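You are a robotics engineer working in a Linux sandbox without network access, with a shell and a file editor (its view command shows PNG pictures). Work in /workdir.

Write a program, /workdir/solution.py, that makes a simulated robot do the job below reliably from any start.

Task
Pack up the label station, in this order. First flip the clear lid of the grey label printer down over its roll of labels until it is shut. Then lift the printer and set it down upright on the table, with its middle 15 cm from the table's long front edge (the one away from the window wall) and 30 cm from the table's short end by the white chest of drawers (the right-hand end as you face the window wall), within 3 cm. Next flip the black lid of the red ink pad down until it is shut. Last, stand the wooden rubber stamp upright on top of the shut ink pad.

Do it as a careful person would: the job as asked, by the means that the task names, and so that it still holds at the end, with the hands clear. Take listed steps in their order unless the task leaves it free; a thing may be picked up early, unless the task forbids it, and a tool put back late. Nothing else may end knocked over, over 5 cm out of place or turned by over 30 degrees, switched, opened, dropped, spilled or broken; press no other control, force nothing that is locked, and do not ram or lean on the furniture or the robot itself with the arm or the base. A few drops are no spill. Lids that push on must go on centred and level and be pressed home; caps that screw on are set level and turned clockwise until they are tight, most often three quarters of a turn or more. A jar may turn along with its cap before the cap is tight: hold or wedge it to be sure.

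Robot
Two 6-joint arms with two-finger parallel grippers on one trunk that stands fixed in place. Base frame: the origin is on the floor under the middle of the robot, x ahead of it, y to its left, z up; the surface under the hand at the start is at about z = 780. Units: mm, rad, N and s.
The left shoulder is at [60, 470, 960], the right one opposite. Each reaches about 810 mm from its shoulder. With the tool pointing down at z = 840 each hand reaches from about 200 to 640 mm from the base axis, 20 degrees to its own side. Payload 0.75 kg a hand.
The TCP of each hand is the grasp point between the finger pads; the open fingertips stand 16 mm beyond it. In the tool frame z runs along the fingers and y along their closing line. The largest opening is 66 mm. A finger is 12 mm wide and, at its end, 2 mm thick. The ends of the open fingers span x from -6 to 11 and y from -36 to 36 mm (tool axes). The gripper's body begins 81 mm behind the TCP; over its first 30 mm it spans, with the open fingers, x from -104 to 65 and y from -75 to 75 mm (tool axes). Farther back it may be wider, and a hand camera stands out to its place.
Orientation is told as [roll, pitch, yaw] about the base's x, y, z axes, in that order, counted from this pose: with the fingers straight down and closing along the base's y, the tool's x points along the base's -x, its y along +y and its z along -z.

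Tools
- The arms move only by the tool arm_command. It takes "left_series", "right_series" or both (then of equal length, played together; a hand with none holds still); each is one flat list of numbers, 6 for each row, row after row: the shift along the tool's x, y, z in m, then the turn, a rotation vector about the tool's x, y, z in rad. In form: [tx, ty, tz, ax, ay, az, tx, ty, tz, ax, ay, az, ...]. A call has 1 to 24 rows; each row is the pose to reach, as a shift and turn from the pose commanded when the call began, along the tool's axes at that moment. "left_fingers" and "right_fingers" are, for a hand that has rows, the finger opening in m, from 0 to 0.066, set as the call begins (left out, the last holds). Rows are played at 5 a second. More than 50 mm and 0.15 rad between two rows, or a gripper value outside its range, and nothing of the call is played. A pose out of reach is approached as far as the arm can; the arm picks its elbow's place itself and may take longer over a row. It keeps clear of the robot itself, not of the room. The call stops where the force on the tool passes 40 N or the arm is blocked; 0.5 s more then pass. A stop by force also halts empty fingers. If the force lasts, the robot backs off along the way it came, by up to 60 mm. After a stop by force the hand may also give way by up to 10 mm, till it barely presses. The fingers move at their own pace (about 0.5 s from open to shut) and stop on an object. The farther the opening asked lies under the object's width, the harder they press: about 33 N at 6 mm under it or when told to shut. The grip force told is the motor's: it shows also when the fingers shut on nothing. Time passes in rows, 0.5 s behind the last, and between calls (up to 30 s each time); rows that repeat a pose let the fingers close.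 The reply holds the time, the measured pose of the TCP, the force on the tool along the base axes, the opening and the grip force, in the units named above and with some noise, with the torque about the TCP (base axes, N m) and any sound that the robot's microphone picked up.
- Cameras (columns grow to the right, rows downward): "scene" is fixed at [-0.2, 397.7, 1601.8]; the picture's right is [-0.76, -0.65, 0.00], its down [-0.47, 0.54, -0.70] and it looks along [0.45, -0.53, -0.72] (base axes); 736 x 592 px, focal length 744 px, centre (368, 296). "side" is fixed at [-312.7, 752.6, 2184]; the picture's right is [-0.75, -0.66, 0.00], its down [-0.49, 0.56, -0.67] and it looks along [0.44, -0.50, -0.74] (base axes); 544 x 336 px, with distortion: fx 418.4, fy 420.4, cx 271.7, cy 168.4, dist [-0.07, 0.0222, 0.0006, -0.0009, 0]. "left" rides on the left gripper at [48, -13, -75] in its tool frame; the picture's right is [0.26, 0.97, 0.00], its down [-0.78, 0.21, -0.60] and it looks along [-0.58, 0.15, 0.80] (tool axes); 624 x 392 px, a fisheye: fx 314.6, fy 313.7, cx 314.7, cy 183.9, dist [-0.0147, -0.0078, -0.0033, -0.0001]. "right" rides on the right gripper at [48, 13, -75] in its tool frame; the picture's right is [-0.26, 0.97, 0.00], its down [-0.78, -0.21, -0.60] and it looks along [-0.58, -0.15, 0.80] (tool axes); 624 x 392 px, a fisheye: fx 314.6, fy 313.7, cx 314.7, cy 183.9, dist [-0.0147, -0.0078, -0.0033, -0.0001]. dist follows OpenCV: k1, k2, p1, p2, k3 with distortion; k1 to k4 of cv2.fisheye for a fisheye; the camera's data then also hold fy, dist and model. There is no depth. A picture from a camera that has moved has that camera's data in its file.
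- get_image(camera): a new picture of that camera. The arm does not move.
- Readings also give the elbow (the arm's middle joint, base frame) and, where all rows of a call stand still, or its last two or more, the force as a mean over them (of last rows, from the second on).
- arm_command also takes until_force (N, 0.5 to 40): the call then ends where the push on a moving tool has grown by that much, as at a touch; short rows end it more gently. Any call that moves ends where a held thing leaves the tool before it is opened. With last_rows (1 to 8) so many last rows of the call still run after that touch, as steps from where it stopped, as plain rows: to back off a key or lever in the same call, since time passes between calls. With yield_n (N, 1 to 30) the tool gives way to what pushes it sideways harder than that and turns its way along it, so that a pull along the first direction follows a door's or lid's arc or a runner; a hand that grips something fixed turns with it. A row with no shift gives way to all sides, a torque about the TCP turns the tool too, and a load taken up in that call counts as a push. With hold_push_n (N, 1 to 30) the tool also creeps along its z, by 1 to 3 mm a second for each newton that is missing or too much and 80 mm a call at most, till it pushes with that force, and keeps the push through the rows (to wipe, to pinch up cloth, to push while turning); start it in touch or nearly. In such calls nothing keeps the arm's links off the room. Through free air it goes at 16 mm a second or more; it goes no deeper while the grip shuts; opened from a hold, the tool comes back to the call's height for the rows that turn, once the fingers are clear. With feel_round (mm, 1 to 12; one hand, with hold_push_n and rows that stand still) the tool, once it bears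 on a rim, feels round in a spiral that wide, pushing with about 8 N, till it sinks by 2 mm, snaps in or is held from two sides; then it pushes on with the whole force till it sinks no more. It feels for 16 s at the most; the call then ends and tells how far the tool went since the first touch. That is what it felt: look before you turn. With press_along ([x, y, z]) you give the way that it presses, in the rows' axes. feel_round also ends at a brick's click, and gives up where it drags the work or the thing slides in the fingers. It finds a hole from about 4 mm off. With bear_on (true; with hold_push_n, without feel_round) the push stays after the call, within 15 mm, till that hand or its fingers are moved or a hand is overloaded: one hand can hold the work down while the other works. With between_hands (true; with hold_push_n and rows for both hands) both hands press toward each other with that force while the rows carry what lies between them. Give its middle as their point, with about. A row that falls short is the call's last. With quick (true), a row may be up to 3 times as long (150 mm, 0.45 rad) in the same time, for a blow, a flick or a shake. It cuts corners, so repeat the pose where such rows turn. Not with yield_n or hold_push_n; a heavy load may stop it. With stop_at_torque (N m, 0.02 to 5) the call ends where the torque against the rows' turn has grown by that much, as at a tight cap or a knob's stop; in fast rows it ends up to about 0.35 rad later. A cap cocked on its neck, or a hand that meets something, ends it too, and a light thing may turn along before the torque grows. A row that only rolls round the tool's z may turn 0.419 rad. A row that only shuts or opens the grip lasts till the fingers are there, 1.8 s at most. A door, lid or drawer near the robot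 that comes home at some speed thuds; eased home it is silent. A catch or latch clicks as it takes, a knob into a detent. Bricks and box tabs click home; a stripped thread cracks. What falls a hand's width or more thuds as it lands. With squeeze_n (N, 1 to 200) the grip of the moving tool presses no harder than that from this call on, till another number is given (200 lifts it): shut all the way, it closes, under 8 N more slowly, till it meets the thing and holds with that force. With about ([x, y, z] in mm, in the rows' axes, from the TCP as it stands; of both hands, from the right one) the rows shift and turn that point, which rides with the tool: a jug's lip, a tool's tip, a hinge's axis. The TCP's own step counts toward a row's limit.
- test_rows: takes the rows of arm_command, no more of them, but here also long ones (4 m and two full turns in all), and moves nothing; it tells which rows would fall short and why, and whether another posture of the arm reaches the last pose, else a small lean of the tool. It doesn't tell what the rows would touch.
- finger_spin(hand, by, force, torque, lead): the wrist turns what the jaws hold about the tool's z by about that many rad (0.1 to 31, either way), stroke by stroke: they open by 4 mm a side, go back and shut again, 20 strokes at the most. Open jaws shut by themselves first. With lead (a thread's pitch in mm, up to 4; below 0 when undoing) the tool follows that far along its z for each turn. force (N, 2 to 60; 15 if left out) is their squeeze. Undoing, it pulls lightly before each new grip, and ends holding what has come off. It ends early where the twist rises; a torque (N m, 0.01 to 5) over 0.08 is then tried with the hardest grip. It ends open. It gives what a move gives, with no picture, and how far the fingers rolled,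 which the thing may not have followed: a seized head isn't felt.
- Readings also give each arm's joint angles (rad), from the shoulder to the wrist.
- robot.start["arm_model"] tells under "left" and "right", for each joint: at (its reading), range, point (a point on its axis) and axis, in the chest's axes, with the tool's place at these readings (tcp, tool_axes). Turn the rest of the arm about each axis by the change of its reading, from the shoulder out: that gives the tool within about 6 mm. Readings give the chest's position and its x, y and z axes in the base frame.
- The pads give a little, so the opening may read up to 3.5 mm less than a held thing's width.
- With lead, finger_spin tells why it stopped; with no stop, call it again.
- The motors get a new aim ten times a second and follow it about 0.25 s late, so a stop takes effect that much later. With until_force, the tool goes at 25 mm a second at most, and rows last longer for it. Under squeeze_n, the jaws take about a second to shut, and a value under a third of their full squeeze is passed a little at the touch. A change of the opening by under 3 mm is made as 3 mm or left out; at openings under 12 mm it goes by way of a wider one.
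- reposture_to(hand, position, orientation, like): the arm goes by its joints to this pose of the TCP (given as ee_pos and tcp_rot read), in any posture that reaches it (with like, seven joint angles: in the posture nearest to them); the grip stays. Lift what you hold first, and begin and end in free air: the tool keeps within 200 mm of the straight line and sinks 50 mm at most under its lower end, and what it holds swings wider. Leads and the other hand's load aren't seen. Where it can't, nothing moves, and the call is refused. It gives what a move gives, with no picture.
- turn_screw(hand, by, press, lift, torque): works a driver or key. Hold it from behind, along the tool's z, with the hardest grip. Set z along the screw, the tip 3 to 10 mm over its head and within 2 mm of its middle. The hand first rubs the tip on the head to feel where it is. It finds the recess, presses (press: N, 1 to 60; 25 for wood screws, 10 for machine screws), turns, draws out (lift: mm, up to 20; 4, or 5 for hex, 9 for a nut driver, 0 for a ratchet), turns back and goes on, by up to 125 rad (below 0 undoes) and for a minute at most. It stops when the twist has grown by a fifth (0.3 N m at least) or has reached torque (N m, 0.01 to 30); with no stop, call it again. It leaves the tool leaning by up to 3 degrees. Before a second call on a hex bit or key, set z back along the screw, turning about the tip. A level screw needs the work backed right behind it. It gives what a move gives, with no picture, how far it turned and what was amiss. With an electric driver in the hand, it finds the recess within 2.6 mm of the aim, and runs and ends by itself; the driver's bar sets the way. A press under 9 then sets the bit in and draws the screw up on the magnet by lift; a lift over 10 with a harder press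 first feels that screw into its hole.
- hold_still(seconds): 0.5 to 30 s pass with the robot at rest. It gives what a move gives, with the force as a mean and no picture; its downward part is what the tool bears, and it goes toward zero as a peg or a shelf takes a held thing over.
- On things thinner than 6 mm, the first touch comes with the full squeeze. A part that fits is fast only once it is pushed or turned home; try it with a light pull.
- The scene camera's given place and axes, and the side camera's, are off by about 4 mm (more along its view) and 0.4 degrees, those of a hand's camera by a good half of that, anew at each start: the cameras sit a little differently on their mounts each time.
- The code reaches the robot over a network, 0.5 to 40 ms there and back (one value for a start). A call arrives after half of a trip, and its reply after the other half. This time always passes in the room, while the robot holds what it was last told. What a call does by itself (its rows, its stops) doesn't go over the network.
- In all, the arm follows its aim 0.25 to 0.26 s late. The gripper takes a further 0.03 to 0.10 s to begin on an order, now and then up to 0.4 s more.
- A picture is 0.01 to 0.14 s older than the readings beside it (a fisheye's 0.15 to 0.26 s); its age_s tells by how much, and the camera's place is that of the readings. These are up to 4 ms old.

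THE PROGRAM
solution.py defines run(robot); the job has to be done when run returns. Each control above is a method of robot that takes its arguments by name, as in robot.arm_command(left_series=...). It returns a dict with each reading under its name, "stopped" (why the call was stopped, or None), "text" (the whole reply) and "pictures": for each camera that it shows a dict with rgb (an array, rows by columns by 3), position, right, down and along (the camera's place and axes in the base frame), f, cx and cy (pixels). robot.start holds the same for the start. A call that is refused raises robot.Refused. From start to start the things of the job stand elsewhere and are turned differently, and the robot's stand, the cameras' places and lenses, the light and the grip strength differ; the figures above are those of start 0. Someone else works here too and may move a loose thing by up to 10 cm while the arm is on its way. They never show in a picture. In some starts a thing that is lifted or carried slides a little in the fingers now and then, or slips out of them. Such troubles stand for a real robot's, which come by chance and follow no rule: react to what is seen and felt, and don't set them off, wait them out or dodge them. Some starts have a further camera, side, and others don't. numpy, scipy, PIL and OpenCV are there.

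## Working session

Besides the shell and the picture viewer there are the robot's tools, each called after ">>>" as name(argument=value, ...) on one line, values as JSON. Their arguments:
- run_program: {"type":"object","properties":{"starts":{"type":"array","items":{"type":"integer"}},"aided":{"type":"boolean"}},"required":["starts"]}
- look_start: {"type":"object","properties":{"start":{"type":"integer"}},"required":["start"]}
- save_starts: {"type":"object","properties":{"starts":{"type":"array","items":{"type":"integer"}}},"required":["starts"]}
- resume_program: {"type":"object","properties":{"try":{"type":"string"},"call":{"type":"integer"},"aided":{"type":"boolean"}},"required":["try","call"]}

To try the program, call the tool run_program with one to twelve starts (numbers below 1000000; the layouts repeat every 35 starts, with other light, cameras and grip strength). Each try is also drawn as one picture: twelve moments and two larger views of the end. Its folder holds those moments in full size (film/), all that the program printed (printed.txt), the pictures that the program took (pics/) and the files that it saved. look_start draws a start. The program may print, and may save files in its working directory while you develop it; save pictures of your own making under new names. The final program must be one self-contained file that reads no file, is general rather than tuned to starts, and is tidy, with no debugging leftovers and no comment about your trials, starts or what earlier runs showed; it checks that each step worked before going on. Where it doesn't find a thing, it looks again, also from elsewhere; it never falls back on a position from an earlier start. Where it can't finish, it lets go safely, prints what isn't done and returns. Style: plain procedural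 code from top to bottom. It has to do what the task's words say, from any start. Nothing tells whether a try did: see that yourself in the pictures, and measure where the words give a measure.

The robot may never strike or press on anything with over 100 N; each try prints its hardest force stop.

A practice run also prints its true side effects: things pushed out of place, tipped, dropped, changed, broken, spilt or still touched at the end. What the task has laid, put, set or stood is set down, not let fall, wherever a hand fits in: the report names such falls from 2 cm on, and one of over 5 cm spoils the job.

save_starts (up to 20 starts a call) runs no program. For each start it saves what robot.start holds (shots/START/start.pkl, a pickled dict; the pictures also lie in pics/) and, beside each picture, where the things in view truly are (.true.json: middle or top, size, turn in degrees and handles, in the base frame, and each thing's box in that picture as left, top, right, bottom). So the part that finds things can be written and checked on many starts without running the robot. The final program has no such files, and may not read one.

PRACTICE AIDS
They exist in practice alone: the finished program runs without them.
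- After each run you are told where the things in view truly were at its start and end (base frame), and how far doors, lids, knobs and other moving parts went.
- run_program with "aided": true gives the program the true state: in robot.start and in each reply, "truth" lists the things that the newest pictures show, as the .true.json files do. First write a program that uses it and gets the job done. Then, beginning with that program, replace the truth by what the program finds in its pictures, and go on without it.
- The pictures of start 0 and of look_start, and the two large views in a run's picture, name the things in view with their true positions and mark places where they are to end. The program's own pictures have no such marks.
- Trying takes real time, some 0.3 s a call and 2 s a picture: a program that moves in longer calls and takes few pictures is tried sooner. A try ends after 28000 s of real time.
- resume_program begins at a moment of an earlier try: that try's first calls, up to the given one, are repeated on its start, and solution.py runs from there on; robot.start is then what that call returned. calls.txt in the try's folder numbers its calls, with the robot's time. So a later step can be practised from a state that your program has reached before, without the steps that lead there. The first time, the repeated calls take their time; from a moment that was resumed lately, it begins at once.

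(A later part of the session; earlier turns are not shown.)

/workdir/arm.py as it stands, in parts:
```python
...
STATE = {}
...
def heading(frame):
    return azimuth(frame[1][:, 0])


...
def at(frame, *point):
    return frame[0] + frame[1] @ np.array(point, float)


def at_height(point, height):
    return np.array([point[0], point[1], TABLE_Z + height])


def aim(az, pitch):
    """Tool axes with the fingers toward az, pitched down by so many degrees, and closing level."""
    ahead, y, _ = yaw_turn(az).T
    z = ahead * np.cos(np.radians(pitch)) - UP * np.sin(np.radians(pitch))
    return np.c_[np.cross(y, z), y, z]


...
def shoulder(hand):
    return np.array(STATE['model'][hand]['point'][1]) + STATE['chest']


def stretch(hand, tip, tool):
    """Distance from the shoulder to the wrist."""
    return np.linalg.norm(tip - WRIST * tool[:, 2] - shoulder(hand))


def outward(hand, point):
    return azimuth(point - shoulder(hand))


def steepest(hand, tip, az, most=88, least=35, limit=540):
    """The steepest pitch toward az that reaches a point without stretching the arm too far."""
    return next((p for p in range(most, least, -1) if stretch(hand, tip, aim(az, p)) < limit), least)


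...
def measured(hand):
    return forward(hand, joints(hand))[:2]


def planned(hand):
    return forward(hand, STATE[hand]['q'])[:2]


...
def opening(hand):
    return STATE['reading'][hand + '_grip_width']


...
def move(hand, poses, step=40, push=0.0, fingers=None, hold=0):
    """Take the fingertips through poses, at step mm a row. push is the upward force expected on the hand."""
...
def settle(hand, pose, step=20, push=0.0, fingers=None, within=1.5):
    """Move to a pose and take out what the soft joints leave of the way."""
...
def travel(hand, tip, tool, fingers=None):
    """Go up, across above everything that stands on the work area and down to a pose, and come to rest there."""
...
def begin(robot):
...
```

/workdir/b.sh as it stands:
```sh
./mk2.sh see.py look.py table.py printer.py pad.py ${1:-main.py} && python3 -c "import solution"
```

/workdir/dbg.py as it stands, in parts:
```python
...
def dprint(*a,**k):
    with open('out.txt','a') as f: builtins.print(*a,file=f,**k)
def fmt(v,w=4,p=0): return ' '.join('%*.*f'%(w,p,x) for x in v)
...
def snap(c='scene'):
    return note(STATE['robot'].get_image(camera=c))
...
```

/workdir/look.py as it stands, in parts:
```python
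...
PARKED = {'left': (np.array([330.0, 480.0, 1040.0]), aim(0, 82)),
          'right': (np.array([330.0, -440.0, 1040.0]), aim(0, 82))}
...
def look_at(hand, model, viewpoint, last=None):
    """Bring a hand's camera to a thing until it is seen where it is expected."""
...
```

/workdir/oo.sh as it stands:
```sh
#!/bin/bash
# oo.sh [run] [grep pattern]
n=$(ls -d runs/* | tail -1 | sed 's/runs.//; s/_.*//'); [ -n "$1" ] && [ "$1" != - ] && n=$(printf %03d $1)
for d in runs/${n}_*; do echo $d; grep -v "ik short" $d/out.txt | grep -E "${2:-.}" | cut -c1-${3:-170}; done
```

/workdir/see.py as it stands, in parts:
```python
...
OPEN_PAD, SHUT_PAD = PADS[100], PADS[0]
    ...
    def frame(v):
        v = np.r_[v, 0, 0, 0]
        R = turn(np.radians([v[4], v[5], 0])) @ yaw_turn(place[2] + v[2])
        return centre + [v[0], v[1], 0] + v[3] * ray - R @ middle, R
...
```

>>> run_program(starts=[5012,5013,5014,5015,5016,5017,5018,5019,5020,5021])

```text
start 5012: the program ran to its end; ended at 120 s after 72 calls; force stops 0; side effects: none; picture: runs/077_start5012/film.png
truly, at the start (base frame, mm): printer lid middle [498.0, -135.0, 890.0], turned to 105.0 degrees (shut 0.0, open 105.0); label printer middle [350.0, -135.0, 820.0], turned -90.0 degrees; sorting table top [656.0, 208.0, 780.0], turned -90.0 degrees; ink pad lid middle [337.0, 33.0, 822.0], turned to 100.3 degrees (shut 0.0, open 178.0); rubber stamp middle [346.0, 360.0, 819.0], turned 102.0 degrees; ink pad middle [381.0, 13.0, 787.0], turned 65.0 degrees; printer lid latch middle [337.0, -180.0, 864.0], slid to -0.0 (shut 0.0, open 6.0); print key middle [302.0, -175.0, 858.0], slid to -0.0 (shut 0.0, open 3.0); printer power switch middle [301.0, -95.0, 859.0], turned to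 -12.0 degrees (shut -12.0, open 12.0); label roll middle [394.0, -135.0, 828.0], turned 0.0 degrees; parcel scale tare button middle [605.0, -151.0, 809.0], slid to -0.0 (shut 0.0, open 2.0); mailing bag middle [615.0, 191.0, 793.0], turned -164.0 degrees; delivery card middle [580.0, -310.0, 780.0], turned -90.0 degrees
truly, at the end (base frame, mm): printer lid middle [430.0, -299.0, 868.0], turned to -0.0 degrees (shut 0.0, open 105.0); label printer middle [375.0, -299.0, 820.0], turned -90.0 degrees; sorting table top [656.0, 208.0, 780.0], turned -90.0 degrees; ink pad lid middle [380.0, 13.0, 794.0], turned to -0.0 degrees (shut 0.0, open 178.0); rubber stamp middle [380.0, 13.0, 835.0], turned 68.0 degrees; ink pad middle [381.0, 13.0, 787.0], turned 65.0 degrees; printer lid latch middle [362.0, -344.0, 864.0], slid to -0.0 (shut 0.0, open 6.0); print key middle [327.0, -339.0, 858.0], slid to -0.0 (shut 0.0, open 3.0); printer power switch middle [326.0, -259.0, 859.0], turned to -12.0 degrees (shut -12.0, open 12.0); label roll middle [436.0, -300.0, 828.0], turned -180.0 degrees; delivery card middle [580.0, -310.0, 780.0], turned -90.0 degrees; mailing bag middle [647.0, 425.0, 795.0], turned -70.0 degrees
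truly, parts that move: printer lid turns from 0 (shut) to 105 (open) degrees: 105 at the start, -0 to 105 on the way, -0 at the end; ink pad lid turns from 0 (shut) to 178 (open) degrees: 100.3 at the start, -0 to 100.3 on the way, -0 at the end; printer lid latch slides from 0 (shut) to 6 (open) mm: -0 at the start, -0 to 0.4 on the way, -0 at the end; print key slides from 0 (shut) to 3 (open) mm: -0 at the start, -0 to -0 on the way, -0 at the end; printer power switch turns from -12 (shut) to 12 (open) degrees: -12 at the start, -12 to -12 on the way, -12 at the end; parcel scale tare button slides from 0 (shut) to 2 (open) mm: -0 at the start, -0 to -0 on the way, -0 at the end
The label station is packed up.

start 5013: the program ran to its end; ended at 119 s after 73 calls; force stops 0; side effects: none; picture: runs/077_start5013/film.png
truly, at the start (base frame, mm): printer lid middle [578.0, -139.0, 890.0], turned to 105.0 degrees (shut 0.0, open 105.0); label printer middle [430.0, -139.0, 820.0], turned -90.0 degrees; sorting table top [706.0, 307.0, 780.0], turned -90.0 degrees; ink pad lid middle [476.0, 179.0, 822.0], turned to 100.3 degrees (shut 0.0, open 178.0); rubber stamp middle [318.0, 245.0, 819.0], turned -43.0 degrees; ink pad middle [438.0, 209.0, 787.0], turned -128.0 degrees; printer power switch middle [381.0, -99.0, 859.0], turned to -12.0 degrees (shut -12.0, open 12.0); print key middle [382.0, -179.0, 858.0], slid to -0.0 (shut 0.0, open 3.0); printer lid latch middle [417.0, -184.0, 864.0], slid to -0.0 (shut 0.0, open 6.0); label roll middle [474.0, -139.0, 828.0], turned 0.0 degrees
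truly, at the end (base frame, mm): printer lid middle [474.0, -192.0, 868.0], turned to 0.0 degrees (shut 0.0, open 105.0); label printer middle [419.0, -192.0, 820.0], turned -89.0 degrees; sorting table top [706.0, 307.0, 780.0], turned -90.0 degrees; ink pad lid middle [439.0, 208.0, 794.0], turned to -0.0 degrees (shut 0.0, open 178.0); rubber stamp middle [438.0, 208.0, 835.0], turned -37.0 degrees; ink pad middle [438.0, 209.0, 787.0], turned -128.0 degrees; printer lid latch middle [407.0, -237.0, 864.0], slid to -0.0 (shut 0.0, open 6.0); print key middle [371.0, -233.0, 858.0], slid to -0.0 (shut 0.0, open 3.0); printer power switch middle [370.0, -153.0, 859.0], turned to -12.0 degrees (shut -12.0, open 12.0); label roll middle [480.0, -193.0, 828.0], turned -179.0 degrees
truly, parts that move: printer lid turns from 0 (shut) to 105 (open) degrees: 105 at the start, -0 to 105 on the way, 0 at the end; ink pad lid turns from 0 (shut) to 178 (open) degrees: 100.3 at the start, -0 to 100.3 on the way, -0 at the end; printer power switch turns from -12 (shut) to 12 (open) degrees: -12 at the start, -12 to -12 on the way, -12 at the end; print key slides from 0 (shut) to 3 (open) mm: -0 at the start, -0 to -0 on the way, -0 at the end; printer lid latch slides from 0 (shut) to 6 (open) mm: -0 at the start, -0 to 3.7 on the way, -0 at the end; parcel scale tare button slides from 0 (shut) to 2 (open) mm: -0 at the start, -0 to -0 on the way, -0 at the end; clear key slides from 0 (shut) to 3 (open) mm: -0 at the start, -0 to -0 on the way, -0 at the end; scanner trigger slides from 0 (shut) to 4 (open) mm: -0 at the start, -0 to -0 on the way, -0 at the end
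The label station is packed up.

start 5014: the program ran to its end; ended at 127 s after 75 calls; force stops 0; side effects: none; picture: runs/077_start5014/film.png
truly, at the start (base frame, mm): printer lid middle [622.0, -184.0, 890.0], turned to 105.0 degrees (shut 0.0, open 105.0); label printer middle [474.0, -184.0, 820.0], turned -90.0 degrees; sorting table top [706.0, 307.0, 780.0], turned -90.0 degrees; ink pad lid middle [476.0, 109.0, 822.0], turned to 100.3 degrees (shut 0.0, open 178.0); rubber stamp middle [466.0, 355.0, 819.0], turned -162.0 degrees; ink pad middle [483.0, 61.0, 787.0], turned 8.0 degrees; printer power switch middle [425.0, -144.0, 859.0], turned to -12.0 degrees (shut -12.0, open 12.0); print key middle [426.0, -224.0, 858.0], slid to -0.0 (shut 0.0, open 3.0); printer lid latch middle [461.0, -229.0, 864.0], slid to -0.0 (shut 0.0, open 6.0); label roll middle [518.0, -184.0, 828.0], turned 0.0 degrees
truly, at the end (base frame, mm): printer lid middle [481.0, -204.0, 868.0], turned to 0.3 degrees (shut 0.0, open 105.0); label printer middle [426.0, -204.0, 820.0], turned -90.0 degrees; sorting table top [706.0, 307.0, 780.0], turned -90.0 degrees; ink pad lid middle [483.0, 62.0, 794.0], turned to -0.0 degrees (shut 0.0, open 178.0); rubber stamp middle [487.0, 61.0, 835.0], turned 170.0 degrees; ink pad middle [483.0, 61.0, 787.0], turned 8.0 degrees; print key middle [378.0, -244.0, 858.0], slid to -0.0 (shut 0.0, open 3.0); printer lid latch middle [414.0, -249.0, 864.0], slid to -0.0 (shut 0.0, open 6.0); printer power switch middle [378.0, -164.0, 859.0], turned to -12.0 degrees (shut -12.0, open 12.0); label roll middle [486.0, -203.0, 828.0], turned -180.0 degrees
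truly, parts that move: printer lid turns from 0 (shut) to 105 (open) degrees: 105 at the start, -0 to 105 on the way, 0.3 at the end; ink pad lid turns from 0 (shut) to 178 (open) degrees: 100.3 at the start, -0 to 100.3 on the way, -0 at the end; printer power switch turns from -12 (shut) to 12 (open) degrees: -12 at the start, -12 to -12 on the way, -12 at the end; print key slides from 0 (shut) to 3 (open) mm: -0 at the start, -0 to -0 on the way, -0 at the end; printer lid latch slides from 0 (shut) to 6 (open) mm: -0 at the start, -0 to 2.3 on the way, -0 at the end; parcel scale tare button slides from 0 (shut) to 2 (open) mm: -0 at the start, -0 to -0 on the way, -0 at the end; clear key slides from 0 (shut) to 3 (open) mm: -0 at the start, -0 to -0 on the way, -0 at the end
The label station is packed up.

start 5015: the program ran to its end; ended at 154 s after 91 calls; force stops 0; side effects: none; picture: runs/077_start5015/film.png
truly, at the start (base frame, mm): printer lid middle [601.0, -96.0, 890.0], turned to 105.0 degrees (shut 0.0, open 105.0); label printer middle [453.0, -96.0, 820.0], turned -90.0 degrees; sorting table top [706.0, 307.0, 780.0], turned -90.0 degrees; ink pad lid middle [402.0, 122.0, 822.0], turned to 100.3 degrees (shut 0.0, open 178.0); rubber stamp middle [339.0, 363.0, 819.0], turned 53.0 degrees; ink pad middle [384.0, 167.0, 787.0], turned -158.0 degrees; printer power switch middle [404.0, -56.0, 859.0], turned to -12.0 degrees (shut -12.0, open 12.0); print key middle [405.0, -136.0, 858.0], slid to -0.0 (shut 0.0, open 3.0); printer lid latch middle [440.0, -141.0, 864.0], slid to -0.0 (shut 0.0, open 6.0); label roll middle [497.0, -96.0, 828.0], turned 0.0 degrees
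truly, at the end (base frame, mm): printer lid middle [487.0, -210.0, 868.0], turned to 0.3 degrees (shut 0.0, open 105.0); label printer middle [432.0, -212.0, 820.0], turned -89.0 degrees; sorting table top [706.0, 307.0, 780.0], turned -90.0 degrees; ink pad lid middle [385.0, 166.0, 794.0], turned to -0.0 degrees (shut 0.0, open 178.0); rubber stamp middle [392.0, 171.0, 835.0], turned 31.0 degrees; ink pad middle [385.0, 167.0, 787.0], turned -158.0 degrees; print key middle [385.0, -253.0, 858.0], slid to -0.0 (shut 0.0, open 3.0); printer lid latch middle [421.0, -257.0, 864.0], slid to -0.0 (shut 0.0, open 6.0); printer power switch middle [383.0, -173.0, 859.0], turned to -12.0 degrees (shut -12.0, open 12.0); label roll middle [493.0, -207.0, 828.0], turned -179.0 degrees
truly, parts that move: printer lid turns from 0 (shut) to 105 (open) degrees: 105 at the start, -0 to 105 on the way, 0.3 at the end; ink pad lid turns from 0 (shut) to 178 (open) degrees: 100.3 at the start, -0 to 100.3 on the way, -0 at the end; printer power switch turns from -12 (shut) to 12 (open) degrees: -12 at the start, -12 to -12 on the way, -12 at the end; print key slides from 0 (shut) to 3 (open) mm: -0 at the start, -0 to -0 on the way, -0 at the end; printer lid latch slides from 0 (shut) to 6 (open) mm: -0 at the start, -0 to 1 on the way, -0 at the end; parcel scale tare button slides from 0 (shut) to 2 (open) mm: -0 at the start, -0 to -0 on the way, -0 at the end; clear key slides from 0 (shut) to 3 (open) mm: -0 at the start, -0 to -0 on the way, -0 at the end; scanner trigger slides from 0 (shut) to 4 (open) mm: -0 at the start, -0 to -0 on the way, -0 at the end
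The label station is packed up.

start 5016: the program ran to its end; ended at 163 s after 94 calls; force stops 0; side effects: none; picture: runs/077_start5016/film.png
truly, at the start (base frame, mm): printer lid middle [464.0, -26.0, 890.0], turned to 105.0 degrees (shut 0.0, open 105.0); label printer middle [316.0, -26.0, 820.0], turned -90.0 degrees; sorting table top [656.0, 257.0, 780.0], turned -90.0 degrees; ink pad lid middle [320.0, 79.0, 822.0], turned to 100.3 degrees (shut 0.0, open 178.0); rubber stamp middle [287.0, 280.0, 819.0], turned 30.0 degrees; ink pad middle [295.0, 120.0, 787.0], turned -148.0 degrees; printer power switch middle [267.0, 14.0, 859.0], turned to -12.0 degrees (shut -12.0, open 12.0); printer lid latch middle [303.0, -71.0, 864.0], slid to -0.0 (shut 0.0, open 6.0); label roll middle [360.0, -26.0, 828.0], turned 0.0 degrees; print key middle [268.0, -66.0, 858.0], slid to -0.0 (shut 0.0, open 3.0); mailing bag middle [615.0, 241.0, 793.0], turned -164.0 degrees
truly, at the end (base frame, mm): printer lid middle [423.0, -248.0, 868.0], turned to 0.3 degrees (shut 0.0, open 105.0); label printer middle [368.0, -248.0, 820.0], turned -90.0 degrees; sorting table top [656.0, 257.0, 780.0], turned -90.0 degrees; ink pad lid middle [384.0, 91.0, 784.0], turned to 178.0 degrees (shut 0.0, open 178.0); rubber stamp middle [287.0, 280.0, 819.0], turned 30.0 degrees; ink pad middle [363.0, 160.0, 787.0], turned -163.0 degrees; printer lid latch middle [355.0, -293.0, 864.0], slid to -0.0 (shut 0.0, open 6.0); print key middle [320.0, -288.0, 858.0], slid to -0.0 (shut 0.0, open 3.0); printer power switch middle [319.0, -208.0, 859.0], turned to -12.0 degrees (shut -12.0, open 12.0); label roll middle [429.0, -245.0, 828.0],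 turned -180.0 degrees; mailing bag middle [647.0, 475.0, 795.0], turned -70.0 degrees; delivery card middle [580.0, -260.0, 780.0], turned -90.0 degrees
truly, parts that move: printer lid turns from 0 (shut) to 105 (open) degrees: 105 at the start, -0 to 105 on the way, 0.3 at the end; ink pad lid turns from 0 (shut) to 178 (open) degrees: 100.3 at the start, 100.3 to 178 on the way, 178 at the end; printer power switch turns from -12 (shut) to 12 (open) degrees: -12 at the start, -12 to -12 on the way, -12 at the end; printer lid latch slides from 0 (shut) to 6 (open) mm: -0 at the start, -0 to 3.8 on the way, -0 at the end; print key slides from 0 (shut) to 3 (open) mm: -0 at the start, -0 to -0 on the way, -0 at the end; parcel scale tare button slides from 0 (shut) to 2 (open) mm: -0 at the start, -0 to -0 on the way, -0 at the end
Stopped because the ink pad's lid does not shut. Not done: shut the ink pad's lid; stand the stamp on the ink pad.

start 5017: the program ran to its end; ended at 142 s after 87 calls; force stops 0; side effects: none; picture: runs/077_start5017/film.png
truly, at the start (base frame, mm): printer lid middle [553.0, -125.0, 890.0], turned to 105.0 degrees (shut 0.0, open 105.0); label printer middle [405.0, -125.0, 820.0], turned -90.0 degrees; sorting table top [706.0, 258.0, 780.0], turned -90.0 degrees; ink pad lid middle [345.0, 214.0, 822.0], turned to 100.3 degrees (shut 0.0, open 178.0); rubber stamp middle [515.0, 308.0, 819.0], turned -153.0 degrees; ink pad middle [388.0, 192.0, 787.0], turned 63.0 degrees; printer power switch middle [356.0, -85.0, 859.0], turned to -12.0 degrees (shut -12.0, open 12.0); print key middle [357.0, -165.0, 858.0], slid to -0.0 (shut 0.0, open 3.0); label roll middle [449.0, -125.0, 828.0],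 turned 0.0 degrees; printer lid latch middle [392.0, -170.0, 864.0], slid to -0.0 (shut 0.0, open 6.0); mailing bag middle [665.0, 241.0, 793.0], turned -164.0 degrees
truly, at the end (base frame, mm): printer lid middle [480.0, -255.0, 868.0], turned to 0.3 degrees (shut 0.0, open 105.0); label printer middle [425.0, -248.0, 820.0], turned -97.0 degrees; sorting table top [706.0, 258.0, 780.0], turned -90.0 degrees; ink pad lid middle [388.0, 193.0, 794.0], turned to -0.0 degrees (shut 0.0, open 178.0); rubber stamp middle [383.0, 189.0, 835.0], turned -173.0 degrees; ink pad middle [389.0, 192.0, 787.0], turned 63.0 degrees; printer lid latch middle [407.0, -291.0, 864.0], slid to -0.0 (shut 0.0, open 6.0); print key middle [373.0, -281.0, 858.0], slid to -0.0 (shut 0.0, open 3.0); printer power switch middle [382.0, -202.0, 859.0], turned to -12.0 degrees (shut -12.0, open 12.0); label roll middle [486.0, -253.0, 828.0], turned 173.0 degrees; delivery card middle [630.0, -260.0, 780.0], turned -90.0 degrees
truly, parts that move: printer lid turns from 0 (shut) to 105 (open) degrees: 105 at the start, -0 to 105 on the way, 0.3 at the end; ink pad lid turns from 0 (shut) to 178 (open) degrees: 100.3 at the start, -0 to 100.3 on the way, -0 at the end; printer power switch turns from -12 (shut) to 12 (open) degrees: -12 at the start, -12 to -12 on the way, -12 at the end; print key slides from 0 (shut) to 3 (open) mm: -0 at the start, -0 to -0 on the way, -0 at the end; printer lid latch slides from 0 (shut) to 6 (open) mm: -0 at the start, -0 to 2.4 on the way, -0 at the end; parcel scale tare button slides from 0 (shut) to 2 (open) mm: -0 at the start, -0 to -0 on the way, -0 at the end; clear key slides from 0 (shut) to 3 (open) mm: -0 at the start, -0 to -0 on the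 way, -0 at the end
The label station is packed up.

start 5018: the program ran to its end; ended at 134 s after 83 calls; force stops 0; side effects: none; picture: runs/077_start5018/film.png
truly, at the start (base frame, mm): printer lid middle [465.0, -125.0, 890.0], turned to 105.0 degrees (shut 0.0, open 105.0); label printer middle [317.0, -125.0, 820.0], turned -90.0 degrees; sorting table top [656.0, 258.0, 780.0], turned -90.0 degrees; ink pad lid middle [431.0, 24.0, 822.0], turned to 100.3 degrees (shut 0.0, open 178.0); rubber stamp middle [283.0, 319.0, 819.0], turned -146.0 degrees; ink pad middle [407.0, 66.0, 787.0], turned -150.0 degrees; printer lid latch middle [304.0, -170.0, 864.0], slid to -0.0 (shut 0.0, open 6.0); print key middle [269.0, -165.0, 858.0], slid to -0.0 (shut 0.0, open 3.0); printer power switch middle [268.0, -85.0, 859.0], turned to -12.0 degrees (shut -12.0, open 12.0); label roll middle [361.0, -125.0, 828.0], turned 0.0 degrees; parcel scale tare button middle [605.0, -101.0, 809.0], slid to -0.0 (shut 0.0, open 2.0); delivery card middle [580.0, -260.0, 780.0], turned -90.0 degrees
truly, at the end (base frame, mm): printer lid middle [428.0, -248.0, 868.0], turned to 0.0 degrees (shut 0.0, open 105.0); label printer middle [373.0, -248.0, 820.0], turned -90.0 degrees; sorting table top [656.0, 258.0, 780.0], turned -90.0 degrees; ink pad lid middle [407.0, 65.0, 794.0], turned to -0.0 degrees (shut 0.0, open 178.0); rubber stamp middle [405.0, 65.0, 835.0], turned -163.0 degrees; ink pad middle [407.0, 65.0, 787.0], turned -150.0 degrees; printer lid latch middle [360.0, -293.0, 864.0], slid to -0.0 (shut 0.0, open 6.0); print key middle [325.0, -288.0, 858.0], slid to -0.0 (shut 0.0, open 3.0); printer power switch middle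 [325.0, -208.0, 859.0], turned to -12.0 degrees (shut -12.0, open 12.0); label roll middle [434.0, -248.0, 828.0], turned 180.0 degrees; mailing bag middle [647.0, 475.0, 795.0], turned -70.0 degrees; delivery card middle [580.0, -260.0, 780.0], turned -90.0 degrees
truly, parts that move: printer lid turns from 0 (shut) to 105 (open) degrees: 105 at the start, -0 to 105 on the way, 0 at the end; ink pad lid turns from 0 (shut) to 178 (open) degrees: 100.3 at the start, -0 to 100.3 on the way, -0 at the end; printer lid latch slides from 0 (shut) to 6 (open) mm: -0 at the start, -0 to 1.6 on the way, -0 at the end; print key slides from 0 (shut) to 3 (open) mm: -0 at the start, -0 to -0 on the way, -0 at the end; printer power switch turns from -12 (shut) to 12 (open) degrees: -12 at the start, -12 to -12 on the way, -12 at the end; parcel scale tare button slides from 0 (shut) to 2 (open) mm: -0 at the start, -0 to -0 on the way, -0 at the end
The label station is packed up.

start 5019: the program ran to its end; ended at 157 s after 97 calls; force stops 0; side effects: none; picture: runs/077_start5019/film.png
truly, at the start (base frame, mm): printer lid middle [573.0, -140.0, 890.0], turned to 105.0 degrees (shut 0.0, open 105.0); label printer middle [425.0, -140.0, 820.0], turned -90.0 degrees; sorting table top [656.0, 207.0, 780.0], turned -90.0 degrees; ink pad lid middle [470.0, 72.0, 822.0], turned to 100.3 degrees (shut 0.0, open 178.0); rubber stamp middle [356.0, 304.0, 819.0], turned 111.0 degrees; ink pad middle [429.0, 96.0, 787.0], turned -121.0 degrees; printer power switch middle [376.0, -100.0, 859.0], turned to -12.0 degrees (shut -12.0, open 12.0); print key middle [377.0, -180.0, 858.0], slid to -0.0 (shut 0.0, open 3.0); printer lid latch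 middle [412.0, -185.0, 864.0], slid to -0.0 (shut 0.0, open 6.0); label roll middle [469.0, -140.0, 828.0], turned 0.0 degrees; mailing bag middle [615.0, 191.0, 793.0], turned -164.0 degrees
truly, at the end (base frame, mm): printer lid middle [438.0, -307.0, 868.0], turned to -0.0 degrees (shut 0.0, open 105.0); label printer middle [383.0, -308.0, 820.0], turned -89.0 degrees; sorting table top [656.0, 207.0, 780.0], turned -90.0 degrees; ink pad lid middle [429.0, 96.0, 794.0], turned to -0.0 degrees (shut 0.0, open 178.0); rubber stamp middle [429.0, 95.0, 835.0], turned 95.0 degrees; ink pad middle [429.0, 96.0, 787.0], turned -121.0 degrees; printer lid latch middle [371.0, -353.0, 864.0], slid to -0.0 (shut 0.0, open 6.0); print key middle [336.0, -349.0, 858.0], slid to -0.0 (shut 0.0, open 3.0); printer power switch middle [334.0, -269.0, 859.0], turned to -12.0 degrees (shut -12.0, open 12.0); label roll middle [444.0, -305.0, 828.0], turned -179.0 degrees; delivery card middle [580.0, -310.0, 780.0], turned -90.0 degrees; mailing bag middle [647.0, 425.0, 795.0], turned -70.0 degrees
truly, parts that move: printer lid turns from 0 (shut) to 105 (open) degrees: 105 at the start, -0 to 105 on the way, -0 at the end; ink pad lid turns from 0 (shut) to 178 (open) degrees: 100.3 at the start, -0 to 100.3 on the way, -0 at the end; printer power switch turns from -12 (shut) to 12 (open) degrees: -12 at the start, -12 to -12 on the way, -12 at the end; print key slides from 0 (shut) to 3 (open) mm: -0 at the start, -0 to -0 on the way, -0 at the end; printer lid latch slides from 0 (shut) to 6 (open) mm: -0 at the start, -0 to 3.3 on the way, -0 at the end; parcel scale tare button slides from 0 (shut) to 2 (open) mm: -0 at the start, -0 to -0 on the way, -0 at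 the end; clear key slides from 0 (shut) to 3 (open) mm: -0 at the start, -0 to -0 on the way, -0 at the end; booking dial turns from -45 (shut) to 45 (open) degrees: 45 at the start, 45 to 45 on the way, 45 at the end
The label station is packed up.

start 5020: the program ran to its end; ended at 120 s after 70 calls; force stops 0; side effects: none; picture: runs/077_start5020/film.png
truly, at the start (base frame, mm): printer lid middle [517.0, -114.0, 890.0], turned to 105.0 degrees (shut 0.0, open 105.0); label printer middle [369.0, -114.0, 820.0], turned -90.0 degrees; sorting table top [706.0, 257.0, 780.0], turned -90.0 degrees; ink pad lid middle [320.0, 197.0, 822.0], turned to 100.3 degrees (shut 0.0, open 178.0); rubber stamp middle [349.0, 375.0, 819.0], turned 169.0 degrees; ink pad middle [338.0, 152.0, 787.0], turned 22.0 degrees; printer power switch middle [320.0, -74.0, 859.0], turned to -12.0 degrees (shut -12.0, open 12.0); print key middle [321.0, -154.0, 858.0], slid to -0.0 (shut 0.0, open 3.0); label roll middle [413.0, -114.0, 828.0], turned 0.0 degrees; printer lid latch middle [356.0, -159.0, 864.0], slid to -0.0 (shut 0.0, open 6.0)
truly, at the end (base frame, mm): printer lid middle [479.0, -251.0, 868.0], turned to 0.1 degrees (shut 0.0, open 105.0); label printer middle [424.0, -251.0, 820.0], turned -90.0 degrees; sorting table top [706.0, 257.0, 780.0], turned -90.0 degrees; ink pad lid middle [337.0, 153.0, 794.0], turned to -0.0 degrees (shut 0.0, open 178.0); rubber stamp middle [340.0, 152.0, 835.0], turned 138.0 degrees; ink pad middle [338.0, 152.0, 787.0], turned 22.0 degrees; print key middle [376.0, -291.0, 858.0], slid to -0.0 (shut 0.0, open 3.0); printer lid latch middle [411.0, -296.0, 864.0], slid to -0.0 (shut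 0.0, open 6.0); printer power switch middle [375.0, -211.0, 859.0], turned to -12.0 degrees (shut -12.0, open 12.0); label roll middle [485.0, -250.0, 828.0], turned -180.0 degrees; mailing bag middle [697.0, 475.0, 795.0], turned -70.0 degrees
truly, parts that move: printer lid turns from 0 (shut) to 105 (open) degrees: 105 at the start, -0 to 105 on the way, 0.1 at the end; ink pad lid turns from 0 (shut) to 178 (open) degrees: 100.3 at the start, -0 to 100.3 on the way, -0 at the end; printer power switch turns from -12 (shut) to 12 (open) degrees: -12 at the start, -12 to -12 on the way, -12 at the end; print key slides from 0 (shut) to 3 (open) mm: -0 at the start, -0 to -0 on the way, -0 at the end; printer lid latch slides from 0 (shut) to 6 (open) mm: -0 at the start, -0 to 2 on the way, -0 at the end; parcel scale tare button slides from 0 (shut) to 2 (open) mm: -0 at the start, -0 to -0 on the way, -0 at the end
The label station is packed up.

start 5021: the program ran to its end; ended at 157 s after 89 calls; force stops 0; side effects: none; picture: runs/077_start5021/film.png
truly, at the start (base frame, mm): printer lid middle [563.0, -15.0, 890.0], turned to 105.0 degrees (shut 0.0, open 105.0); label printer middle [415.0, -15.0, 820.0], turned -90.0 degrees; sorting table top [756.0, 307.0, 780.0], turned -90.0 degrees; ink pad lid middle [498.0, 134.0, 822.0], turned to 100.3 degrees (shut 0.0, open 178.0); rubber stamp middle [396.0, 294.0, 819.0], turned 51.0 degrees; ink pad middle [457.0, 159.0, 787.0], turned -121.0 degrees; printer power switch middle [366.0, 25.0, 859.0], turned to -12.0 degrees (shut -12.0, open 12.0); print key middle [367.0, -55.0, 858.0], slid to -0.0 (shut 0.0, open 3.0); printer lid latch middle [402.0, -60.0, 864.0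], slid to -0.0 (shut 0.0, open 6.0); label roll middle [459.0, -15.0, 828.0], turned 0.0 degrees
truly, at the end (base frame, mm): printer lid middle [525.0, -192.0, 868.0], turned to 0.3 degrees (shut 0.0, open 105.0); label printer middle [470.0, -192.0, 820.0], turned -90.0 degrees; sorting table top [756.0, 307.0, 780.0], turned -90.0 degrees; ink pad lid middle [458.0, 158.0, 794.0], turned to -0.0 degrees (shut 0.0, open 178.0); rubber stamp middle [460.0, 160.0, 835.0], turned 40.0 degrees; ink pad middle [457.0, 159.0, 787.0], turned -121.0 degrees; print key middle [422.0, -232.0, 858.0], slid to -0.0 (shut 0.0, open 3.0); printer lid latch middle [457.0, -237.0, 864.0], slid to -0.0 (shut 0.0, open 6.0); printer power switch middle [421.0, -152.0, 859.0], turned to -12.0 degrees (shut -12.0, open 12.0); label roll middle [514.0, -189.0, 828.0], turned 0.0 degrees
truly, parts that move: printer lid turns from 0 (shut) to 105 (open) degrees: 105 at the start, -0 to 105 on the way, 0.3 at the end; ink pad lid turns from 0 (shut) to 178 (open) degrees: 100.3 at the start, -0 to 100.3 on the way, -0 at the end; printer power switch turns from -12 (shut) to 12 (open) degrees: -12 at the start, -12 to -12 on the way, -12 at the end; print key slides from 0 (shut) to 3 (open) mm: -0 at the start, -0 to -0 on the way, -0 at the end; printer lid latch slides from 0 (shut) to 6 (open) mm: -0 at the start, -0 to 2.9 on the way, -0 at the end; parcel scale tare button slides from 0 (shut) to 2 (open) mm: -0 at the start, -0 to -0 on the way, -0 at the end
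The label station is packed up.
```

```bash
cd /workdir && ./oo.sh 77 'hang' | tr '\n' ' ' | sed 's/runs/\nruns/g'; echo; grep -v "ik short" runs/077_start5016/out.txt | tail -42 | cut -c1-170; cat runs/077_start5016/calls.txt | tail -45 | cut -c1-100
```

```text
runs/077_start5012   hang 0.62 2 
runs/077_start5013   hang 0.61 1 
runs/077_start5014   hang 0.58 3 
runs/077_start5015   hang 0.62 5   hang 0.62 3 
runs/077_start5016   hang 0.60 2   hang 0.62 2 
runs/077_start5017   hang 0.59 1 
runs/077_start5018   hang 0.59 3 
runs/077_start5019   hang 0.60 2   hang 0.62 2 
runs/077_start5020   hang 0.58 2 
runs/077_start5021   hang 0.55 3   hang 0.57 2 
leg    t 57 tip   23  -82  130 d514 e -3   2   6 F  7  12  -9 lag  8  49   1 w49.7 g33 
leg    t 64 tip   21 -121   88 d412 e -5   1   5 F  2  11   6 lag 13  30  -0 w49.7 g33 
  hang 0.60 2
  mount right  3.5  0.4 -2.7 0.47
  t 71 right printer q0.77 at  338 -153  781 yaw    1 lean 1.1 zero  0.4  0.2  0.1 -4.3  1.9 -3.3
    ->  340 -156 1
down   t 77 tip   -3   -1   93 d412 e -1  -2   2 F  1   2   7 lag  2   3  -6 w57.5 g0 
shut   t 82 tip   -2   -1   86 d409 e -0  -2   1 F  1   7   8 lag  4   3  -1 w49.3 g33 
hop r 420 way   27 -101    0 of   27 -101    0 roll 0
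leg    t 89 tip   23 -100  126 d375 e -1   0  -1 F 16  14 -13 lag  8  59   2 w49.5 g33 
leg    t 94 tip   22 -103   86 d356 e -2  -2   3 F -2   3  14 lag  5  -5   1 w49.5 g33 
  hang 0.62 2
  mount right  2.8  0.3 -2.0 0.49
  t101 right printer q0.80 at  363 -257  780 yaw    1 lean 1.2 zero  0.4  0.2  0.1 -4.5  2.0 -3.4
    ->  365 -259 1
placed   -2   -2    0
  t104 scene pad     q0.88 at  301  112  780 yaw -147 lean 0.0 lid 100
  mount left -1.4 -1.8 -2.7 0.34
  t108 left  pad     q0.92 at  293  107  785 yaw -147 lean 2.9 lid 100 zero  0.0  0.0  0.0  0.0  0.0  0.0
    ->  290  120 -147
  mount left -1.9 -0.1  1.2 0.48
  t110 left  pad     q0.96 at  292  121  778 yaw -147 lean 1.7 lid 100 zero -0.0  0.1  0.1 -1.1  1.8 -0.2
    ->  288  124 -147
down   t116 tip  336   52  843 d502 e  1   0   1 F  2  -4   6 lag  0 -12  -4 w0.0 g26 
pushed t123 tip  277  140  814 d394 e  0  -1  -2 F 10 -15  -5 lag  2  25  -8 w0.0 g26 
  mount left -1.9  0.3  1.4 0.47
  t125 left  pad     q0.88 at  355  165  782 yaw -163 lean 1.2 lid 178 zero  0.0  0.0  0.0 -0.8  2.4 -0.3
    ->  358  164 -163
  mount left -2.3 -0.2  2.9 0.35
  t128 left  pad     q0.85 at  357  164  781 yaw -163 lean 3.3 lid 178 zero -0.0  0.1  0.1 -1.0  2.2 -0.3
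    ->  361  167 -163
down   t134 tip  387   84  843 d507 e  1  -1   1 F -0   0   5 lag -2  -9  -8 w0.0 g24 
pushed t140 tip  355  185  814 d409 e -1  -1  -2 F 12 -12  -5 lag  2  26  -8 w0.0 g24 
  mount left -2.3  0.4  2.5 0.34
  t143 left  pad     q0.85 at  361  167  779 yaw -163 lean 2.4 lid 178 zero -0.1  0.1  0.1 -1.8  2.1 -0.2
    ->  363  170 -163
down   t149 tip  388   88  844 d504 e  1   0   2 F  3  -2   5 lag -3 -13  -6 w0.0 g24 
pushed t155 tip  355  187  814 d408 e -2  -2  -2 F 11 -12  -4 lag  5  28 -12 w0.0 g25 
  mount left -3.5  1.8  5.7 0.32
  t158 left  pad     q0.84 at  362  170  780 yaw -163 lean 1.5 lid 178 zero -0.1  0.1  0.1 -2.4  2.3 -0.1
    ->  363  172 -163
END ["shut the ink pad's lid", 'stand the stamp on the ink pad']
50 85.7 s arm_command
51 89.2 s arm_command
52 91.8 s arm_command
53 93.5 s arm_command
54 94.3 s arm_command
55 96.0 s arm_command
56 97.2 s arm_command
57 99.1 s arm_command
58 99.1 s get_image
59 101.4 s arm_command
60 101.4 s get_image
61 104.3 s arm_command
62 104.4 s get_image
63 107.7 s arm_command
64 107.8 s get_image
65 110.1 s arm_command
66 110.2 s get_image
67 113.6 s arm_command
68 115.4 s arm_command
69 116.3 s arm_command
70 121.7 s arm_command
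71 122.6 s arm_command
72 123.5 s arm_command
73 125.3 s arm_command
74 125.3 s get_image
75 128.0 s arm_command
76 128.1 s get_image
77 131.2 s arm_command
78 132.9 s arm_command
79 133.8 s arm_command
80 139.2 s arm_command
81 140.1 s arm_command
82 141.1 s arm_command
83 142.8 s arm_command
84 142.8 s get_image
85 146.3 s arm_command
86 148.1 s arm_command
87 149.0 s arm_command
88 154.4 s arm_command
89 155.3 s arm_command
90 156.2 s arm_command
91 158.0 s arm_command
92 158.0 s get_image
93 161.9 s arm_command
94 163.4 s arm_command
```

```bash
cd /workdir && cat > m_p.py <<'E'
def show(tag,frame):
    T={t['name']:t for t in snap('left').get('truth',[])}
    if 'ink pad' not in T or 'ink pad lid' not in T: T.update({t['name']:t for t in snap('scene').get('truth',[])})
    p,l=T.get('ink pad'),T.get('ink pad lid')
    r=STATE['reading']
    dprint(tag,'tip',fmt(frame[1].T@(measured('left')[0]-frame[0])),'F',fmt(r['left_ft_force'],3),'w',opening('left'),'g',r['left_gripper_force'],'pad',p and fmt(frame[1].T@(np.array(p['centre'])-frame[0])),p and (p['yaw'],p['tilt']),'lid',l and l['now'])
def raise_pad_lid(frame):
    tab = at(frame, 0, 113, 0)
    az = heading(frame) + 90 * np.sign(frame[1][:, 1] @ (tab - shoulder('left')))
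    tool = aim(az, steepest('left', tab, az, 90, 55, 550))
    pose = lambda y, z: (at(frame, 0, y, z), tool)
    dprint('rel',(az-outward('left',tab)+180)%360-180,'pitch',steepest('left', tab, az, 90, 55, 550),stretch('left',tab,tool))
    travel('left', *pose(135, 60), fingers=0)
    settle('left', pose(135, 5), 10, within=2); show('down',frame)
    move('left', [pose(135, -2)], 2, hold=1); show('touch',frame)
    move('left', [pose(118, -1)], 3); show('in',frame)
    for y,z in ((112,5),(104,15),(92,30),(75,48),(55,62),(30,66)):
        move('left', [pose(y,z)], 4); show('a %d %d'%(y,z),frame)
    move('left', [(at_height(planned('left')[0], 125), tool)], 12); show('up',frame)
def run(robot):
    robot.start['pictures']={'scene':0}
    begin(robot)
    travel('left',*PARKED['left'],fingers=66)
    f = look_at('left', OPEN_PAD, pad_view)
    raise_pad_lid(f)
E
./b.sh m_p.py
```

```text
(no output)
```

>>> resume_program(try="077_start5016", call=74, aided=true)

```text
start 5016: the program ran to its end; ended at 345 s after 61 calls; force stops 0; side effects: none; picture: runs/078_start5016/film.png
truly, at the start (base frame, mm): printer lid middle [464.0, -26.0, 890.0], turned to 105.0 degrees (shut 0.0, open 105.0); label printer middle [316.0, -26.0, 820.0], turned -90.0 degrees; sorting table top [656.0, 257.0, 780.0], turned -90.0 degrees; ink pad lid middle [320.0, 79.0, 822.0], turned to 100.3 degrees (shut 0.0, open 178.0); rubber stamp middle [287.0, 280.0, 819.0], turned 30.0 degrees; ink pad middle [295.0, 120.0, 787.0], turned -148.0 degrees; printer power switch middle [267.0, 14.0, 859.0], turned to -12.0 degrees (shut -12.0, open 12.0); printer lid latch middle [303.0, -71.0, 864.0], slid to -0.0 (shut 0.0, open 6.0); label roll middle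 [360.0, -26.0, 828.0], turned 0.0 degrees; print key middle [268.0, -66.0, 858.0], slid to -0.0 (shut 0.0, open 3.0); mailing bag middle [615.0, 241.0, 793.0], turned -164.0 degrees
truly, at the end (base frame, mm): printer lid middle [423.0, -248.0, 868.0], turned to 0.3 degrees (shut 0.0, open 105.0); label printer middle [368.0, -248.0, 820.0], turned -90.0 degrees; sorting table top [656.0, 257.0, 780.0], turned -90.0 degrees; ink pad lid middle [384.0, 91.0, 784.0], turned to 178.0 degrees (shut 0.0, open 178.0); rubber stamp middle [287.0, 280.0, 819.0], turned 30.0 degrees; ink pad middle [363.0, 160.0, 787.0], turned -163.0 degrees; mailing bag middle [615.0, 241.0, 793.0], turned -164.0 degrees; printer lid latch middle [355.0, -293.0, 864.0], slid to -0.0 (shut 0.0, open 6.0); print key middle [320.0, -288.0, 858.0], slid to -0.0 (shut 0.0, open 3.0); parcel scale tare button middle [605.0, -101.0, 809.0], slid to -0.0 (shut 0.0, open 2.0); printer power switch middle [319.0, -208.0, 859.0], turned to -12.0 degrees (shut -12.0, open 12.0); parcel scale middle [720.0, -20.0, 794.0], turned -90.0 degrees; label roll middle [429.0, -245.0, 828.0], turned -180.0 degrees; mailing bag middle [647.0, 475.0, 795.0], turned -70.0 degrees; delivery card middle [580.0, -260.0, 780.0], turned -90.0 degrees; mailing bag middle [879.0, 232.0, 796.0], turned -104.0 degrees
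truly, parts that move: printer lid turns from 0 (shut) to 105 (open) degrees: 105 at the start, -0 to 105 on the way, 0.3 at the end; ink pad lid turns from 0 (shut) to 178 (open) degrees: 100.3 at the start, 100.3 to 178 on the way, 178 at the end; printer power switch turns from -12 (shut) to 12 (open) degrees: -12 at the start, -12 to -12 on the way, -12 at the end; printer lid latch slides from 0 (shut) to 6 (open) mm: -0 at the start, -0 to 3.8 on the way, -0 at the end; print key slides from 0 (shut) to 3 (open) mm: -0 at the start, -0 to -0 on the way, -0 at the end; parcel scale tare button slides from 0 (shut) to 2 (open) mm: -0 at the start, -0 to -0 on the way, -0 at the end
```

```bash
cd /workdir && ./oo.sh
```

```text
runs/078_start5016
  t129 scene pad     q0.77 at  370  152  780 yaw -163 lean 0.0 lid 100/178 | true  363  160 yaw -163 tilt 0
  mount left -4.6  2.4  7.7 0.29
  t132 left  pad     q0.85 at  369  148  777 yaw -162 lean 4.6 lid 178/178 | true  363  160 yaw -163 tilt 0 zero  0.0  0.0  0.0  0.0  0.0  0.0
    ->  369  166 -164
  mount left -3.2  1.1  4.9 0.32
  t135 left  pad     q0.85 at  368  165  780 yaw -164 lean 1.9 lid 178/178 | true  363  160 yaw -163 tilt 0 zero -0.0 -0.2 -0.2 -2.4  2.0 -0.5
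    ->  369  170 -164
rel -23.674351934793492 pitch 90 532.2817767500933
down tip   12  107  119 F  -6   9  -2 w 0.0 g 23.9 pad    8    9    7 (-163.0, 0) lid 178.0
touch tip   12  106  109 F  13 -15   1 w 0.0 g 23.2 pad    8    9    7 (-163.0, 0) lid 178.0
in tip    7  104  111 F  16 -20   2 w 0.0 g 23.4 pad    8    9    7 (-163.0, 0) lid 178.0
a 112 5 tip    4  103  115 F  12 -16   3 w 0.0 g 23.6 pad    8    9    7 (-163.0, 0) lid 178.0
a 104 15 tip    2  102  110 F  14 -19   1 w 0.0 g 24.0 pad    8    9    7 (-163.0, 0) lid 178.0
a 92 30 tip   -3  101  126 F -18  19  -3 w 0.0 g 23.9 pad    8    9    7 (-163.0, 0) lid 178.0
a 75 48 tip   -9   96  105 F  -6   6  -7 w 0.0 g 23.3 pad    8    9    7 (-163.0, 0) lid 178.0
a 55 62 tip  -29   89  123 F   7  -8   4 w 0.0 g 23.2 pad    8    9    7 (-163.0, 0) lid 178.0
a 30 66 tip -105   38  125 F  15 -17   2 w 0.0 g 23.1 pad    8    9    7 (-163.0, 0) lid 178.0
up tip -105   37  107 F  16 -12  -1 w 0.0 g 23.1 pad    8    9    7 (-163.0, 0) lid 178.0
```

```bash
cd /workdir && tail -62 runs/078_start5016/calls.txt | tr '\n' ';' | cut -c1-2500; echo; grep -c "ik short" runs/078_start5016/out.txt; cat runs/078_start5016/out.txt | head -30 | cut -c1-150; ls runs/078_start5016
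```

```text
74 125.3 s get_image;75 128.8 s arm_command;76 128.9 s get_image;77 132.3 s arm_command;78 132.3 s get_image;79 134.8 s arm_command;80 134.9 s get_image;81 141.3 s arm_command;82 146.6 s arm_command;83 151.9 s arm_command;84 157.3 s arm_command;85 162.6 s arm_command;86 167.9 s arm_command;87 173.2 s arm_command;88 178.6 s arm_command;89 184.0 s arm_command;90 189.3 s arm_command;91 192.5 s arm_command;92 198.0 s arm_command;93 201.1 s arm_command;94 203.7 s arm_command;95 206.3 s arm_command;96 208.9 s arm_command;97 208.9 s get_image;98 215.1 s arm_command;99 220.4 s arm_command;100 225.8 s arm_command;101 231.1 s arm_command;102 236.4 s arm_command;103 241.8 s arm_command;104 247.1 s arm_command;105 250.2 s arm_command;106 250.3 s get_image;107 256.3 s arm_command;108 261.9 s arm_command;109 267.2 s arm_command;110 272.5 s arm_command;111 273.7 s arm_command;112 273.7 s get_image;113 279.5 s arm_command;114 284.8 s arm_command;115 289.2 s arm_command;116 289.2 s get_image;117 295.0 s arm_command;118 300.3 s arm_command;119 302.8 s arm_command;120 302.9 s get_image;121 308.6 s arm_command;122 314.0 s arm_command;123 314.7 s arm_command;124 314.7 s get_image;125 320.5 s arm_command;126 323.4 s arm_command;127 323.5 s get_image;128 329.1 s arm_command;129 331.3 s arm_command;130 331.3 s get_image;131 337.0 s arm_command;132 339.9 s arm_command;133 339.9 s get_image;134 345.3 s arm_command;135 345.4 s get_image;

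0
  t129 scene pad     q0.77 at  370  152  780 yaw -163 lean 0.0 lid 100/178 | true  363  160 yaw -163 tilt 0
  mount left -4.6  2.4  7.7 0.29
  t132 left  pad     q0.85 at  369  148  777 yaw -162 lean 4.6 lid 178/178 | true  363  160 yaw -163 tilt 0 zero  0.0  0.0  0.0  0.0  0.0  0.0
    ->  369  166 -164
  mount left -3.2  1.1  4.9 0.32
  t135 left  pad     q0.85 at  368  165  780 yaw -164 lean 1.9 lid 178/178 | true  363  160 yaw -163 tilt 0 zero -0.0 -0.2 -0.2 -2.4  2.0 -0.5
    ->  369  170 -164
rel -23.674351934793492 pitch 90 532.2817767500933
down tip   12  107  119 F  -6   9  -2 w 0.0 g 23.9 pad    8    9    7 (-163.0, 0) lid 178.0
touch tip   12  106  109 F  13 -15   1 w 0.0 g 23.2 pad    8    9    7 (-163.0, 0) lid 178.0
in tip    7  104  111 F  16 -20   2 w 0.0 g 23.4 pad    8    9    7 (-163.0, 0) lid 178.0
a 112 5 tip    4  103  115 F  12 -16   3 w 0.0 g 23.6 pad    8    9    7 (-163.0, 0) lid 178.0
a 104 15 tip    2  102  110 F  14 -19   1 w 0.0 g 24.0 pad    8    9    7 (-163.0, 0) lid 178.0
a 92 30 tip   -3  101  126 F -18  19  -3 w 0.0 g 23.9 pad    8    9    7 (-163.0, 0) lid 178.0
a 75 48 tip   -9   96  105 F  -6   6  -7 w 0.0 g 23.3 pad    8    9    7 (-163.0, 0) lid 178.0
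a 55 62 tip  -29   89  123 F   7  -8   4 w 0.0 g 23.2 pad    8    9    7 (-163.0, 0) lid 178.0
a 30 66 tip -105   38  125 F  15 -17   2 w 0.0 g 23.1 pad    8    9    7 (-163.0, 0) lid 178.0
up tip -105   37  107 F  16 -12  -1 w 0.0 g 23.1 pad    8    9    7 (-163.0, 0) lid 178.0
calls.txt
film
film.png
out.txt
pics
printed.txt
solution.py
```

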